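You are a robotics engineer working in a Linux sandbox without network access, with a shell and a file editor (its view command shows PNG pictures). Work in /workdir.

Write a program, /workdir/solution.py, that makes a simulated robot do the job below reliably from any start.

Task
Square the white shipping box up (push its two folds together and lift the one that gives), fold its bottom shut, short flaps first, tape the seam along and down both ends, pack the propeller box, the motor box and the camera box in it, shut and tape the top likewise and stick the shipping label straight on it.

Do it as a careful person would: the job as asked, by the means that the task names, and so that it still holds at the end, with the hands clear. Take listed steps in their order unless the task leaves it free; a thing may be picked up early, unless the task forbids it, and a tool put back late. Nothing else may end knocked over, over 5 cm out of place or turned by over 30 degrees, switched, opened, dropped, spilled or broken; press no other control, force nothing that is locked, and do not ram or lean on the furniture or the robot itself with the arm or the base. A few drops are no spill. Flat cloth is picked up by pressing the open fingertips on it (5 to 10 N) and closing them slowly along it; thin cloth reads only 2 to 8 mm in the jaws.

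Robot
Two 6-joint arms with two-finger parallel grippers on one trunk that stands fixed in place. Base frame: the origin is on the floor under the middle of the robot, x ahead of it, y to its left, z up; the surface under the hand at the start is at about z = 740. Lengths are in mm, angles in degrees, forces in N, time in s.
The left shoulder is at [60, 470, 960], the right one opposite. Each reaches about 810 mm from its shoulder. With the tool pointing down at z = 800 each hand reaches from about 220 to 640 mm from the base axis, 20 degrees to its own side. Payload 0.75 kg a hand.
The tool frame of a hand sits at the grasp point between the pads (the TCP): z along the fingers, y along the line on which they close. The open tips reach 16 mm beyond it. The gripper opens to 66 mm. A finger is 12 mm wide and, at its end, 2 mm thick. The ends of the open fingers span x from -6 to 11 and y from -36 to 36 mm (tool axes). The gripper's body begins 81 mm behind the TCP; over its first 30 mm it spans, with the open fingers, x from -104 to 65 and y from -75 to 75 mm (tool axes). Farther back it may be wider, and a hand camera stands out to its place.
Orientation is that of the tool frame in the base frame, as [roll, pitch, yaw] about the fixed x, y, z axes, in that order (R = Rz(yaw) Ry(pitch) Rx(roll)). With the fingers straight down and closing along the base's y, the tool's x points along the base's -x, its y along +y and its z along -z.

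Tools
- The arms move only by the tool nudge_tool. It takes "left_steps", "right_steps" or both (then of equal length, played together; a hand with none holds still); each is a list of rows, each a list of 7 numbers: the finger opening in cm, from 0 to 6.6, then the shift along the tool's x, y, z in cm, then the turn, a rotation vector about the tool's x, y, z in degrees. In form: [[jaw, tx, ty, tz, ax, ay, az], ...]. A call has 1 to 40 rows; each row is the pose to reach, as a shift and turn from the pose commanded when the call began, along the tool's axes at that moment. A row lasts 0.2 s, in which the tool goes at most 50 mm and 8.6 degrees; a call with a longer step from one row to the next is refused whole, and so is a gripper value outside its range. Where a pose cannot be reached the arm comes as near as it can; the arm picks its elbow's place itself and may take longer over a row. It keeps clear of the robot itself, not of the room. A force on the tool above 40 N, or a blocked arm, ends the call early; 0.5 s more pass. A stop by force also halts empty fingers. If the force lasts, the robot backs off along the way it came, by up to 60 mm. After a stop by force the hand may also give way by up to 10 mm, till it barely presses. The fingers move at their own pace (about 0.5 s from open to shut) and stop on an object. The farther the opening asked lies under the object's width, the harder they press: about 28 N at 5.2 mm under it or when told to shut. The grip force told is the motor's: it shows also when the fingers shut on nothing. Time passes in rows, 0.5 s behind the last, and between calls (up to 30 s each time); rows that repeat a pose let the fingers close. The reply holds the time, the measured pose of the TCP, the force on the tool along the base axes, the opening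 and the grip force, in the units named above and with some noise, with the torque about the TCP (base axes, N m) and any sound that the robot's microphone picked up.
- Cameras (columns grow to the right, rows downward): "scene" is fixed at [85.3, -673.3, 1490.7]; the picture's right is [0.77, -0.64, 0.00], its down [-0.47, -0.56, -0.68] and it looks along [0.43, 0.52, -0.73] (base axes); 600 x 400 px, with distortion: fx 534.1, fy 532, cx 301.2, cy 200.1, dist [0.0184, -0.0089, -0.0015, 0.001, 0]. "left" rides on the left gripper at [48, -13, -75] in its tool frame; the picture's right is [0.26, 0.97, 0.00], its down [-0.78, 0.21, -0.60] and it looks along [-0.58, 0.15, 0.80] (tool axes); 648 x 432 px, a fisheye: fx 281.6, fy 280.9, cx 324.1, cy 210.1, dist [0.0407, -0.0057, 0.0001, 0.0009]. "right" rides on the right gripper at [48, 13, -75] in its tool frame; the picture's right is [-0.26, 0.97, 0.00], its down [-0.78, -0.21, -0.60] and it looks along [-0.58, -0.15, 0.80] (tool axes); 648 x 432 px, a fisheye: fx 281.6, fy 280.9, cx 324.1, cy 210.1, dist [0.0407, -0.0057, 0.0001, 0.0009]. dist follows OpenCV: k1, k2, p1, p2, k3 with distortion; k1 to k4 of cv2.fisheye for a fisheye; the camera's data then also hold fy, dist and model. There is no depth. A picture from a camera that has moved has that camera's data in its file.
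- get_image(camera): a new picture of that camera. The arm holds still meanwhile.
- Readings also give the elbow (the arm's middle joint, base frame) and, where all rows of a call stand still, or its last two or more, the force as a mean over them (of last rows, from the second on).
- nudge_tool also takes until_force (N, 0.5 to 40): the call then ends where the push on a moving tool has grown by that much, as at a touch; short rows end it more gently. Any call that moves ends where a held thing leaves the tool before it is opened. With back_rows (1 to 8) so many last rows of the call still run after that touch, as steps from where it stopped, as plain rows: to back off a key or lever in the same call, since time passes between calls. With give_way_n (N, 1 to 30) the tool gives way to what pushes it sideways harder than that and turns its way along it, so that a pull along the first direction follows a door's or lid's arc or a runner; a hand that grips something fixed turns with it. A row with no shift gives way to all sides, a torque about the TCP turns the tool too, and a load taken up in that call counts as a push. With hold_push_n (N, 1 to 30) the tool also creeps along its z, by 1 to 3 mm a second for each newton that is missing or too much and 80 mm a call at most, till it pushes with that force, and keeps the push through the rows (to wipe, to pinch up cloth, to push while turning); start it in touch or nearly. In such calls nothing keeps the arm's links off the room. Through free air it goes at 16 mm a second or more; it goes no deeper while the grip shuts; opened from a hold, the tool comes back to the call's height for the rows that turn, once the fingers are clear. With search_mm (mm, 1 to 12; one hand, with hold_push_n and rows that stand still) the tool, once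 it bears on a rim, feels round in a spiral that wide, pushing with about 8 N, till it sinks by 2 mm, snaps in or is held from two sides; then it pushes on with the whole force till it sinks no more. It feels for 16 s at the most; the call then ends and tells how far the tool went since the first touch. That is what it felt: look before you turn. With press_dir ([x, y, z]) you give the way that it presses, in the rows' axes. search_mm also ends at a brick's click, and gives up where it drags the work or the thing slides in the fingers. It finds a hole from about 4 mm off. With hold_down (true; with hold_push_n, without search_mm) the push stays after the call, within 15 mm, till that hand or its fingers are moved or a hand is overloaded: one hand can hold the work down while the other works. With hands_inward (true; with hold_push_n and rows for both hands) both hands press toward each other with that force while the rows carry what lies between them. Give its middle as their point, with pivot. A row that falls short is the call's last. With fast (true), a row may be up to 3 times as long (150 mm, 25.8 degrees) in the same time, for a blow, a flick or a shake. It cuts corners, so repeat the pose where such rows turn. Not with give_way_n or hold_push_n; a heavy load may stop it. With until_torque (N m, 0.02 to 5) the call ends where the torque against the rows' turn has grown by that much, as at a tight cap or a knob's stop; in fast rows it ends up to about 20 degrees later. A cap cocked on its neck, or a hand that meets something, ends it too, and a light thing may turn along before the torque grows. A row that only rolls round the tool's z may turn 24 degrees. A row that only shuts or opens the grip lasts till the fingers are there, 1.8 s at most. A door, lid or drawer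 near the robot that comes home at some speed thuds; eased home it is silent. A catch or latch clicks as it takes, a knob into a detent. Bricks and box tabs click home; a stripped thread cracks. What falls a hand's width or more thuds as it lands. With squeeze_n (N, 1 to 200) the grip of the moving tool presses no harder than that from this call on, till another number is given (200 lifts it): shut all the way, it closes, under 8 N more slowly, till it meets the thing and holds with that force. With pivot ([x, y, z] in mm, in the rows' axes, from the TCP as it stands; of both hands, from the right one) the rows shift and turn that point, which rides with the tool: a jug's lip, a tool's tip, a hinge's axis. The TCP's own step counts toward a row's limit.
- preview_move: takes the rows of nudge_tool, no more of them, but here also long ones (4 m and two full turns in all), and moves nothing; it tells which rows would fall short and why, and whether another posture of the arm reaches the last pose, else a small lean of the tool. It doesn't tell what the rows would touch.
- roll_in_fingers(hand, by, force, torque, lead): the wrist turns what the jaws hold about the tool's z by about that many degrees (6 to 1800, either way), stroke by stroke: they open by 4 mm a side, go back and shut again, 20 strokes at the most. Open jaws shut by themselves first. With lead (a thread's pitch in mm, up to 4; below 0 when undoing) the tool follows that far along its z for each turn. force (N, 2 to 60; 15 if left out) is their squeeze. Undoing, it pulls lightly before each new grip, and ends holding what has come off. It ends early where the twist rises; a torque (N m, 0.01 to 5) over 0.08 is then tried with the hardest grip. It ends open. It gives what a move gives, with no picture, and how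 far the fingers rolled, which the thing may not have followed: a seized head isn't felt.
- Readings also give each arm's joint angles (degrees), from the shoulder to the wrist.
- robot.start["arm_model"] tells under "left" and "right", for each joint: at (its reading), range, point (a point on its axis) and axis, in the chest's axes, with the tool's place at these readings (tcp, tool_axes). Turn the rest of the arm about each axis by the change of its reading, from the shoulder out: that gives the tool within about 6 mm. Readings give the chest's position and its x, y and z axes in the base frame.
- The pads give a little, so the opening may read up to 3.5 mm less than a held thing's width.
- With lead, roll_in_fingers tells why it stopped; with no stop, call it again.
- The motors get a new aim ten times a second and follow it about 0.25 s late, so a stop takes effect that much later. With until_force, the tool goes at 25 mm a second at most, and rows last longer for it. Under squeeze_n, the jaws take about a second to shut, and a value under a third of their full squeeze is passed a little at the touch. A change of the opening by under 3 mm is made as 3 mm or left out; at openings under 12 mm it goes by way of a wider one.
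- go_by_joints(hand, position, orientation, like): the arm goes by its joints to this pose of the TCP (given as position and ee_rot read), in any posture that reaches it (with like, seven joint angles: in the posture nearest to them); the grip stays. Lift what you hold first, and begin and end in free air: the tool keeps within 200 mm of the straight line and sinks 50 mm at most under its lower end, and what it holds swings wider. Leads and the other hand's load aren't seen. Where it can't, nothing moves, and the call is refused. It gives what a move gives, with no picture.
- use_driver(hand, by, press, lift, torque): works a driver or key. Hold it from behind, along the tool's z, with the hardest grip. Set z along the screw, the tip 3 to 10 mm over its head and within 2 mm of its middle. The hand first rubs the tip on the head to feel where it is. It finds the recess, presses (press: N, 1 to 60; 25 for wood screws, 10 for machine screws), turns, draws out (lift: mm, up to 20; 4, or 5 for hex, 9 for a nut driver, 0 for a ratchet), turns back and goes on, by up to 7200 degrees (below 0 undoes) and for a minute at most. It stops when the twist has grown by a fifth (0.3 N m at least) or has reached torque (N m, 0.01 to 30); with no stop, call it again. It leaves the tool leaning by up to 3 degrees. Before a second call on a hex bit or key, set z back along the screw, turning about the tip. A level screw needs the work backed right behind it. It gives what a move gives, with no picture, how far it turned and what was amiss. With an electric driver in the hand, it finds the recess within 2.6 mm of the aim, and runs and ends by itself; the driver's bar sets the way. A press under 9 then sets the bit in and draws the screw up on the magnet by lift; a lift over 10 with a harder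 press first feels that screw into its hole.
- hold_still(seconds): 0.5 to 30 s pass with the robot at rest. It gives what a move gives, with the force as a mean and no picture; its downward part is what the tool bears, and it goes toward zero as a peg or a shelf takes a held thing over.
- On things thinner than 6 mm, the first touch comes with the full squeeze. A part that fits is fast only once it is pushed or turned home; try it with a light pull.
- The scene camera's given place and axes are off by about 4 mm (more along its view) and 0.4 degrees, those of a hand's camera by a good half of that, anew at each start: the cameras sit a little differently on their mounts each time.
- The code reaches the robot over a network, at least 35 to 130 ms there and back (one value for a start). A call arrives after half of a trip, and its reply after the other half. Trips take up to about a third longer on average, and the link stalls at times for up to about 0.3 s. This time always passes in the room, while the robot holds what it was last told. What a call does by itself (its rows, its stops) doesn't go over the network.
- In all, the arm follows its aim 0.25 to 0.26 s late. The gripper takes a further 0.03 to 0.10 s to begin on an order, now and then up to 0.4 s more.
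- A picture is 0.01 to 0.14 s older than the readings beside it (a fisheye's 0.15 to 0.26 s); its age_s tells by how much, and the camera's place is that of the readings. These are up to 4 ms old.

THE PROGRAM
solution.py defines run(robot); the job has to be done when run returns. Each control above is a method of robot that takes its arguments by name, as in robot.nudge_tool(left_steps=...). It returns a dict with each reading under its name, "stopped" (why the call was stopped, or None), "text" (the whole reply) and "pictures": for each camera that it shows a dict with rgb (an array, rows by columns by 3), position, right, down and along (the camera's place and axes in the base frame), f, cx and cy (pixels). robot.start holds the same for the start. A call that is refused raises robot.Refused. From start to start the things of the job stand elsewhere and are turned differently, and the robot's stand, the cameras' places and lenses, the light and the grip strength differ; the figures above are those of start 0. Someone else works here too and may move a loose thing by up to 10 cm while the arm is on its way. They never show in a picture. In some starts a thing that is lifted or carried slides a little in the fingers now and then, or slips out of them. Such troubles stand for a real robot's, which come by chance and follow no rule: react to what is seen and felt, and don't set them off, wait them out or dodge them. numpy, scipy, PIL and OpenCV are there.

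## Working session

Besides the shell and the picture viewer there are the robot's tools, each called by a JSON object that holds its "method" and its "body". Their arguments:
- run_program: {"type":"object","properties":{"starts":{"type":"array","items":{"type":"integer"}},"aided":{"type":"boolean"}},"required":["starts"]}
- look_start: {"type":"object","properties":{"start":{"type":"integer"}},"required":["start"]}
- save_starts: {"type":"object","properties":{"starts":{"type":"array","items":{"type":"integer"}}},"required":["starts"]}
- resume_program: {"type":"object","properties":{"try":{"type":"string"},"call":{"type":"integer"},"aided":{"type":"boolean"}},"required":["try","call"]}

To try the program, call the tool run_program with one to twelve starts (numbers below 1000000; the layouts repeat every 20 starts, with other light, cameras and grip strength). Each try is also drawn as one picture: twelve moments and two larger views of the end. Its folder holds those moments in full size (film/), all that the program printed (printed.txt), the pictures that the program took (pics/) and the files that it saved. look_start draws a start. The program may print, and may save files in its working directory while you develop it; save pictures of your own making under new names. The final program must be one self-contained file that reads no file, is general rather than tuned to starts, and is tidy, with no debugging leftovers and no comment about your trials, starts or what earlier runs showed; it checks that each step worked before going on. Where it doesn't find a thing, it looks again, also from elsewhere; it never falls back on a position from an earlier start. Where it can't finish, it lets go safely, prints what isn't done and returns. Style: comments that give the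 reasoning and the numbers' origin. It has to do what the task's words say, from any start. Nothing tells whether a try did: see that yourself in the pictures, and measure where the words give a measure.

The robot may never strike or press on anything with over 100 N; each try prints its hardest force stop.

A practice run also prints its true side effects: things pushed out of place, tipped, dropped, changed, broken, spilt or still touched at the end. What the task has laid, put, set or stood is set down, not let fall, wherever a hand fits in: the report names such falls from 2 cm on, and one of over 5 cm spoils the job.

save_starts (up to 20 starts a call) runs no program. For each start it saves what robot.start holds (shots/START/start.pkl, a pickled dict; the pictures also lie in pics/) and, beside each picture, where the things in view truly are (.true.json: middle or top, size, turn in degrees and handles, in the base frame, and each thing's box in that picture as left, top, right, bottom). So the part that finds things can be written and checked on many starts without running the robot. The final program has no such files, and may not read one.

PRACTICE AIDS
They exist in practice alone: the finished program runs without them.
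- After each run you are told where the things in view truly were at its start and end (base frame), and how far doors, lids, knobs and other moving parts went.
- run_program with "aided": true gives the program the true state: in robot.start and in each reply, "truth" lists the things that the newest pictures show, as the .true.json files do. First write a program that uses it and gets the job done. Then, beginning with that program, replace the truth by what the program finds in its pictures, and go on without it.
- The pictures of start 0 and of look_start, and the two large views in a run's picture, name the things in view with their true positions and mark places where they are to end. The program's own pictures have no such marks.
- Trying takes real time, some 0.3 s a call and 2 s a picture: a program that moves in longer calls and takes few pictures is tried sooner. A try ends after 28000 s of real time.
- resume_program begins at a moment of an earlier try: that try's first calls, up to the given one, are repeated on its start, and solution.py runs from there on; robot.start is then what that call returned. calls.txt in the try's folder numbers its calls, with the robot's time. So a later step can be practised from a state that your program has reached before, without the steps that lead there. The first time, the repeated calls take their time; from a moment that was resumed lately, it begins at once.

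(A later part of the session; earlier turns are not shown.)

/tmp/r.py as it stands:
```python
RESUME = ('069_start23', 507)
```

```bash
cd /workdir && wc -l final/*.py && cat r.sh b.sh
```

```text
   193 final/1geo.py
   183 final/2bot.py
   252 final/3plan.py
   299 final/4see.py
   231 final/5things.py
   461 final/6acts.py
   161 final/7look.py
   146 final/8plan.py
   256 final/9job.py
  2182 total
#!/bin/bash
# r.sh [run call [stop_at]]: dev build
cd /workdir; : > /tmp/r.py
[ -n "$1" ] && [ "$1" != - ] && echo "RESUME = ('$(basename $(ls -d runs/$1*|head -1))', $2)" >> /tmp/r.py
[ -n "$3" ] && echo "STOP_AT = \"$3\"" >> /tmp/r.py
./b.sh final/*.py src/dev.py /tmp/r.py $EXTRA
#!/bin/bash
cd /workdir; cat "$@" > solution.py; python3 -m py_compile solution.py && echo built $(wc -l < solution.py)
```

```bash
cd /workdir && cat final/9job.py
```

```text
# ---------------------------------------------------------------------------------------------------------------
# The job

CREASED, HALF_SHUT, SHUT, FLARED = 86.0, 45.0, 90.0, -32.0    # where flaps rest after each treatment
SQUARING_PLACE, WORK_PLACE = vec(360, -60, 10), vec(360, -45, 48)    # near these, both arms reach the box best
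TRIES = 5


class Job(Planner):
    def __init__(self, robot):
        super().__init__(robot)
        self.outcomes, self.gun_home, self.skew = [], None, None
        self.jams, self.jammed, self.taped, self.labelled = 0, False, set(), False

    def change_box(self, outcomes, action, *arguments):
        """Does something to the box, and looks which of the possible outcomes has come about. Gives the pictures."""
        self.handling, self.outcomes = self.box, [*outcomes, self.box.at()]
        self.do(action, self.box, *arguments)
        return self.look_at_box()

    def look_at_box(self):
        outcomes, self.outcomes = self.outcomes, []
        return self.look(self.box, *outcomes)

    def make_room(self, work, around, transport, *details):
        """Sees to it that `work`, a function of the box that gives orders, has room: moves the box, parks the wares."""
        box = self.box
        for _ in range(3):
            room = self.room_for(work, box)
            there = room < FAIR and self.site(work, box, around, transport, *details)
            if not there or self.room_for(work, there) < room + 3:
                break
            self.clear([(self.cleared(), transport, box, there, *details), *work(there)], there)
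            self.change_box([there], transport, there, *details)
        self.clear(work(box), box)

    def gun_room(self, gun):
        return self.rehearse(self.space([self.gun]), SCANT, pick, gun, "right", GUN_GRASP).room

    def gun_spot(self):
        """The place farthest to the right at which the gun can be taken for taping."""
        for y, x, turn in itertools.product(range(-700, -400, 20), range(400, 600, 20), (10, 0, 20, 30)):
            there = self.gun.at(x, y, turn)
            if self.inside_mat(np.vstack([corners for corners, _ in there.solids()])) > 0 and self.gun_room(there) > AMPLE:
                return there
        return self.gun.at()

    def gun_is_ready(self):
        in_the_way = self.box.stance == "lying" and self.gun.where.value[1] > self.gun_spot().where.value[1] + 60
        return len(self.taped) == 2 or not in_the_way and self.gun_room(self.gun) > 0

    def gun_is_home(self):
        far, turned = gap(self.gun.frame(), self.gun_home.frame())
        return far < 25 and turned < 12

    def move_gun(self, there):
        self.take(self.gun, "right", PLAIN_GUN_GRASP)
        self.lay(self.gun, there.frame())
        self.look(self.gun)

    def open_box(self):
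        box, space = self.box, self.cleared()
        self.make_room(lambda b: [(space, open_up, b), (space, stand_up, b.at(corner=35), None)], box.where.value[:3], slide)
        self.change_box([box.at(corner=corner) for corner in (35, 25, 45, 14)], open_up)

    def stand_box(self):
        box, space = self.box, self.cleared()
        self.make_room(lambda b: [(space, stand_up, b, None)], box.where.value[:3], slide)

        def work(b):
            return [(space, carry, b, b.at(corner=90), 137)]

        there = self.site(work, box.at(corner=box.corner + 10, stance="on flaps"), SQUARING_PLACE, stand_up)
        if not there:
            raise Hindered("no room to stand the box up")
        self.clear([(space, stand_up, box, there), *work(there)], there)
        self.change_box([there, there.at(corner=box.corner), box.at(corner=2)], stand_up, there)

    def square_box(self):
        # Bent corners spring back by 47 degrees.
        box, space, bend = self.box, self.cleared(), 90 + 47 * np.sign(90 - self.box.corner)
        self.make_room(lambda b: [(space, carry, b, b.at(corner=90), bend)], SQUARING_PLACE, carry, None)
        self.change_box([box.at(corner=90), box.at(corner=80)], carry, box.at(corner=90), bend)

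    def shutting(self, box, first=0):
        """The orders that shut the box's upper end, from the `first` on, and the one that gets it away afterwards."""
        space, shut = self.cleared(), box.at(flaps=SHUT)
        return [(space, crease, box, 26), (space, fold, box), (space, tape, box, self.gun),
                (space, flip, shut, None) if box.stance == "on flaps" else (space, shove, shut, None)][first:]

    def crease_short_flaps(self):
        box = self.box
        self.make_room(self.shutting, WORK_PLACE, carry, None)
        outcomes = [box.at(flaps=[*short, *box.flaps.value[2:]]) for short in itertools.product((CREASED, 20), repeat=2)]
        self.change_box(outcomes, crease, max(14, 26 - 6 * self.jams))
        self.jammed = False

    def fold_long_flaps(self):
        box = self.box
        self.make_room(lambda b: self.shutting(b, 1), box.where.value[:3], shove)
        self.change_box([box.at(flaps=[CREASED, CREASED, *long]) for long in itertools.product((HALF_SHUT, 8), repeat=2)], fold)
        # Long flaps that stay upright have jammed on short ones that stand too high. Those get a tighter pinch.
        self.jammed = box.flaps.value[2:].min() < 28
        self.jams += self.jammed

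    def tape_seam(self):
        box, gun, place = self.box, self.gun, self.gun.frame()
        self.make_room(lambda b: self.shutting(b, 2), box.where.value[:3], shove)
        self.take(gun, "right", GUN_GRASP)
        self.outcomes = [box.at(flaps=SHUT), box.at()]
        self.do(tape, box, gun)
        box.flaps.expect(SHUT)
        self.lay(gun, place)
        shots = self.look_at_box()
        track = box.tape_track()
        shots += self.views(*zip(*[(points.mean(axis=0), heading(-outward)) for points, outward in track[1:]]))
        if min(share(shots, points, TAPE, outward) for points, outward in track) > 0.85:
            self.taped.add(box.stance)

    def turn_over(self):
        box, space = self.box, self.cleared()
        self.make_room(lambda b: self.shutting(b, 3), box.where.value[:3], shove)
        there = self.site(lambda b: [(space, carry, b, None, None)], box.at(stance="on bottom", flaps=0), WORK_PLACE, flip)
        if not there:
            raise Hindered("no room to turn the box over")
        self.clear([(space, flip, box, there)], there)
        self.change_box([there], flip, there)

    def packing(self, box):
        space = self.cleared()
        return [(space, flare, box)] * bool(box.flaps.value[2:].max() > -20) + [(space, stow, box, ware) for ware in self.wares if not ware.packed]

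    def flare_long_flaps(self):
        box = self.box
        self.make_room(self.packing, WORK_PLACE, carry, None)
        self.change_box([box.at(flaps=[0, 0, *long]) for long in itertools.product((FLARED, -10), repeat=2)], flare)

    def pack(self, ware):
        self.make_room(self.packing, WORK_PLACE, carry, None)
        grasps = self.grasps(self.space([ware]), SCANT, ware)
        if not grasps:
            raise Hindered(f"no room to pick up the {ware.name}")
        self.take(ware, "left", grasps[0])
        self.do(stow, self.box, ware)
        if not self.note_if_packed(ware, [self.shoot("left")]):
            raise Hindered(f"the {ware.name} is not to be seen in the box")
        self.look_at_box()

    def note_if_packed(self, ware, shots):
        """The smallest ware covers 8 percent of the box's floor."""
        ware.packed = share(shots, self.box.floor_points(), ware.shapes[0][1]) > 0.03
        if ware.packed:
            self.things.remove(ware)
        return ware.packed

    def stick_label(self):
        box, label, space = self.box, self.label, self.cleared()
        if not label.holder:
            free = [box, label, self.feeder, *self.wares]
            self.skew = next((skew for skew in (-30, -15, 0, -45) if self.best(FAIR, self.space(free), peel, label, skew)), -30)
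            self.make_room(lambda b: [(self.space(free, [b]), peel, label, self.skew), (space, stick, b, label, self.skew)], box.where.value[:3], shove)
            self.handling = label
            self.do(peel, label, self.skew, touching=[self.feeder])
        shots = self.change_box([], stick, label, self.skew)
        # The label hides the tape on its side of the seam.
        self.labelled = share(shots, apply(box.rim(), [(x, y, CARD) for x in (4, 10) for y in range(-40, 41, 10)]), TAPE) < 0.2
        if self.labelled:
            self.things.remove(label)

    def steps(self):
        """Each step with the test of whether it is done."""
        box, turned = self.box, self.box.stance == "on bottom"
        short, long = box.flaps.value[:2], box.flaps.value[2:]

        def shutting(end, stance, past):
            return [(f"fold the {end}'s short flaps", past or stance in self.taped or short.min() > 70 and not self.jammed, self.crease_short_flaps),
                    (f"fold the {end}'s long flaps", past or stance in self.taped or long.min() > 28, self.fold_long_flaps),
                    (f"tape the {end}", past or stance in self.taped, self.tape_seam)]

        return [("lay the tape gun ready", self.gun_is_ready(), lambda: self.move_gun(self.gun_spot())),
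                ("open the flat box", box.stance != "lying" or box.corner > 18, self.open_box),
                ("stand the box bottom up", box.stance != "lying", self.stand_box),
                ("square the box", turned or short.min() > 70 or abs(box.corner - 90) < 4, self.square_box),
                *shutting("bottom", "on flaps", turned),
                ("turn the box over", turned, self.turn_over),
                ("bend the long top flaps out", turned and (long.max() < -20 or self.wares[-1].packed), self.flare_long_flaps),
                *((f"pack the {ware.name}", ware.packed, functools.partial(self.pack, ware)) for ware in self.wares),
                *((name, turned and done, act) for name, done, act in shutting("top", "on bottom", False)),
                ("stick the label on", self.labelled, self.stick_label),
                ("put the tape gun back", self.gun_is_home(), lambda: self.move_gun(self.gun_home))]

    def let_go(self):
        """Draws both hands back from whatever they touch, and puts back what they hold."""
        for arm in self.arms.values():
            if arm.held and arm.opening < arm.held.width - 8:
                arm.held.set_free()
        self.grip(**{h: min(OPEN, arm.opening + 12) for h, arm in self.arms.items() if not arm.held})
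        for h, arm in self.arms.items():
            arm.goal = arm.pose
            if self.space().gap(self.balls(h)) < 10:
                away = shifted(arm.goal, 60 * unit(Z - 0.5 * arm.goal[:3, 2]))
                if self.rehearse(Space(self.fixed), SCANT, lambda bot: bot.travel(**{h: away})).room > SCANT:
                    self.move(**{h: away}, step=6)
        if self.handling.holder and self.handling is not self.label:
            self.lay(self.handling, self.handling.at().frame())

    def recover(self):
        """After a hindrance: lets go, and looks where the box and the thing that was being handled now are."""
        self.let_go()
        thing, shots = self.handling, self.look_at_box()
        if thing in self.wares and self.box.stance == "on bottom" and self.note_if_packed(thing, shots):
            return
        if thing is not self.box and not thing.holder:
            self.look(thing)

    def attempt(self, name, act):
        self.handling = self.box
        for action in (act, self.recover, self.recover):
            try:
                return action()
            except Hindered as why:
                print(f"While trying to {name}: {why}.")
        raise GiveUp(f"could not {name}")

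    def work(self):
        """Always takes the first step that is not done, so that one that has come undone is done again."""
        tries = collections.Counter()
        while True:
            name, act = next(((name, act) for name, done, act in self.steps() if not done), (None, None))
            if not name:
                return
            tries[name] += 1
            if tries[name] > TRIES:
                raise GiveUp(f"could not {name}")
            self.attempt(name, act)

    def run(self):
        try:
            self.take_over(*HANDS)
            self.survey()
            self.gun_home = self.gun.at()
            self.work()
            print("The box is packed, taped and labelled.")
        except (GiveUp, Hindered) as why:
            undone = [name for name, done, _ in self.steps() if not done] if self.gun_home else ["everything"]
            print(f"Giving up: {why}. Not done: {'; '.join(undone)}.")
            with contextlib.suppress(Hindered):
                self.let_go()
        with contextlib.suppress(Hindered):
            self.travel(**REST)


def run(robot):
    Job(robot).run()
```

```bash
cd /workdir && cat final/8plan.py
```

```text
# ---------------------------------------------------------------------------------------------------------------
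# Planning. The arms reach little, so each stage of the work has its own place, found by rehearsing it there.
# An order is (space, action, arguments...); the space holds what the action must not touch.

AMPLE, FAIR, SCANT = 16.0, 8.0, -4.0    # room that ends a search; that needs no better place; below which nothing is tried

# The ways in which an action can be done, the plainest first.
WAYS = {
    slide: list(itertools.product((0, -45, -85, 45), ((36, -90), (44, -65), (24, -90)), itertools.product((0, -12), (1, -1)))),
    stand_up: [(1,), (-1,)],
    carry: [(slants,) for slants in itertools.product((0, 20, -20), repeat=2)],
    crease: [(slants,) for slants in itertools.product((12, 22, 2), repeat=2)],
    fold: [(swings,) for swings in itertools.product((35, 50, 20), repeat=2)],
    tape: list(itertools.product((55, 45), (0, 25, -25))),
    flip: list(itertools.product((50, 40), (-30, -45, -15))),
    shove: list(itertools.product((0, 90), (50, 40), (-30, -45, 0))),
    flare: [(slants,) for slants in itertools.product((12, 24, 0), repeat=2)],
    stick: [(0,), (-30,), (30,)],
}


class Planner(Looker):
    def __init__(self, robot):
        super().__init__(robot)
        self.handling = self.box

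    def best(self, need, space, action, *arguments):
        """The rehearsal of an order's roomiest way, or None if no way has more room than `need`."""
        best = None
        for way in WAYS.get(action, [()]):
            rehearsal = self.rehearse(space, need, action, *arguments, *way)
            if rehearsal.room > need:
                best, need = rehearsal, rehearsal.room + 2
                best.way = way
                if need > AMPLE:
                    break
        return best

    def room(self, need, orders):
        """The least room that the orders have, or `need` if they have no more than that."""
        least = AMPLE
        for order in orders:
            best = self.best(need, *order)
            if not best:
                return need
            least = min(least, best.room)
        return least

    def do(self, action, thing, *arguments, touching=()):
        best = self.best(SCANT, self.space([thing, *touching]), action, thing, *arguments)
        if not best:
            raise Hindered(f"no room to {action.__name__.replace('_', ' ')} the {thing.name}")
        action(self, thing, *arguments, *best.way)

    def take(self, thing, hand, grasp):
        self.handling = thing
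        self.do(pick, thing, hand, grasp)

    def lay(self, thing, place):
        """A thing that has turned in the fingers may have to be laid down farther from the robot."""
        order = put, thing, thing.holder.hand, inv(thing.in_hand)
        places = (shifted(place, x * X) for x in (0, 30, 60, 90))
        self.do(*order, next((T for T in places if self.best(SCANT, self.space(), *order, T)), place))
        self.handling = self.box

    def cleared(self):
        """The space that the box would have if the wares were out of its way."""
        return self.space([self.box, *self.wares])

    def room_for(self, work, box, need=-99):
        """The room of the orders that `work` gives for this box. A corner may stand out over the table's edge a little."""
        support = self.inside_mat(box.footing()) + 40
        return min(support, self.room(need, work(box))) if support > need else need

    def site(self, work, model, around, transport, *details):
        """A copy of `model` at the place where `work` has most room and to which `transport` can bring the box.

        A coarse grid is searched from `around` outward, then the best place is improved by random steps.
        """
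        space, box = self.cleared(), self.box
        start = self.best(SCANT, space, transport, box, None, *details)
        if not start:
            return None
        # Getting there need be no roomier than setting out.
        allowance = 2 + max(0, AMPLE - start.room)
        best, most, scale = model.at(*around), -60, vec(3, 3, 1)

        def places():
            grid = vec(*itertools.product(range(-6, 7), range(-5, 6), range(-3, 4))) * 9 * scale
            yield from around + grid[np.linalg.norm(grid / scale, axis=1).argsort()]
            for reach in np.geomspace(8, 1.5, 250):
                yield best.where.value[:3] + reach * scale * self.chance.normal(size=3)

        for place in places():
            there = model.at(*place)
            room = self.room_for(work, there, most + 0.5)
            way = room > most + 0.5 and self.best(most + 0.5 - allowance, space, transport, box, there, *details)
            if way:
                best, most, passable = there, min(room, way.room + allowance), way.room > SCANT
                if most >= AMPLE:
                    break
        return best if most > SCANT and passable else None

    def grasps(self, space, need, ware, hand="left", slants=(22,), off=None):
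        """The grasps with which the hand has more room than `need` to pick up the ware, the roomiest first."""
        turns = range(0, 360, 90 if ware.size[0] == ware.width else 180)
        grasps = [ware_grasp(ware, turn, slant, off) for slant in slants for turn in turns]
        rooms = [min(self.rehearse(space, need, pick, ware, hand, grasp).room, AMPLE) for grasp in grasps]
        return [grasps[k] for k in np.argsort(np.negative(rooms), kind="stable") if rooms[k] > need]

    def clear(self, orders, box):
        """Parks the wares that lie in the way of the orders, or that could not be picked up once the box is like `box`."""
        swept = np.vstack([balls for order in orders for balls in self.best(-np.inf, *order).swept])
        for _ in range(2 * len(self.wares)):
            if not any(self.park(ware, swept, box) for ware in self.wares if not ware.packed):
                return

    def park(self, ware, swept, box):
        """Moves the ware, if need be, to a place on the far left from which it can be packed. Tells whether it did."""
        now, then = self.space([ware]), self.space([ware, self.box], [box])
        low = swept[swept[:, 2] - swept[:, 3] < TABLE + 60]

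        def merit(x, y, *_):
            clearance = (np.hypot(low[:, 0] - x, low[:, 1] - y) - low[:, 3]).min(initial=999) - ware.size[0] / 2
            return min(clearance, AMPLE) + 0.2 * y

        packable = self.grasps(then, 0, ware)
        if packable and Space(ware.blocks()).gap(swept) > FAIR:
            return False
        least = merit(*ware.where.value) + 10 if packable else -np.inf
        picks = [(hand, grasp) for hand in HANDS for grasp in self.grasps(now, SCANT, ware, hand, (0, 22, 40), 0)[:2]]
        spots = [spot for spot in itertools.product(range(230, 520, 20), range(-60, 440, 20)) if self.inside_mat([spot]) > 20]
        for spot, turn in itertools.product(sorted(spots, key=lambda spot: -merit(*spot)), range(0, 360, 45)):
            if not picks or merit(*spot) < least:
                break
            there = ware.at(*spot, turn)
            if self.inside_mat(there.solids()[0][0]) < 0 or now.gap(moved(there.frame(), ware.own_balls)) < 26:
                continue
            for hand, grasp in picks:
                if self.rehearse(now, AMPLE, put, ware, hand, grasp, there.frame()).room > AMPLE and self.grasps(then, FAIR, there):
                    self.take(ware, hand, grasp)
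                    self.lay(ware, there.frame())
                    return True
        return False
```

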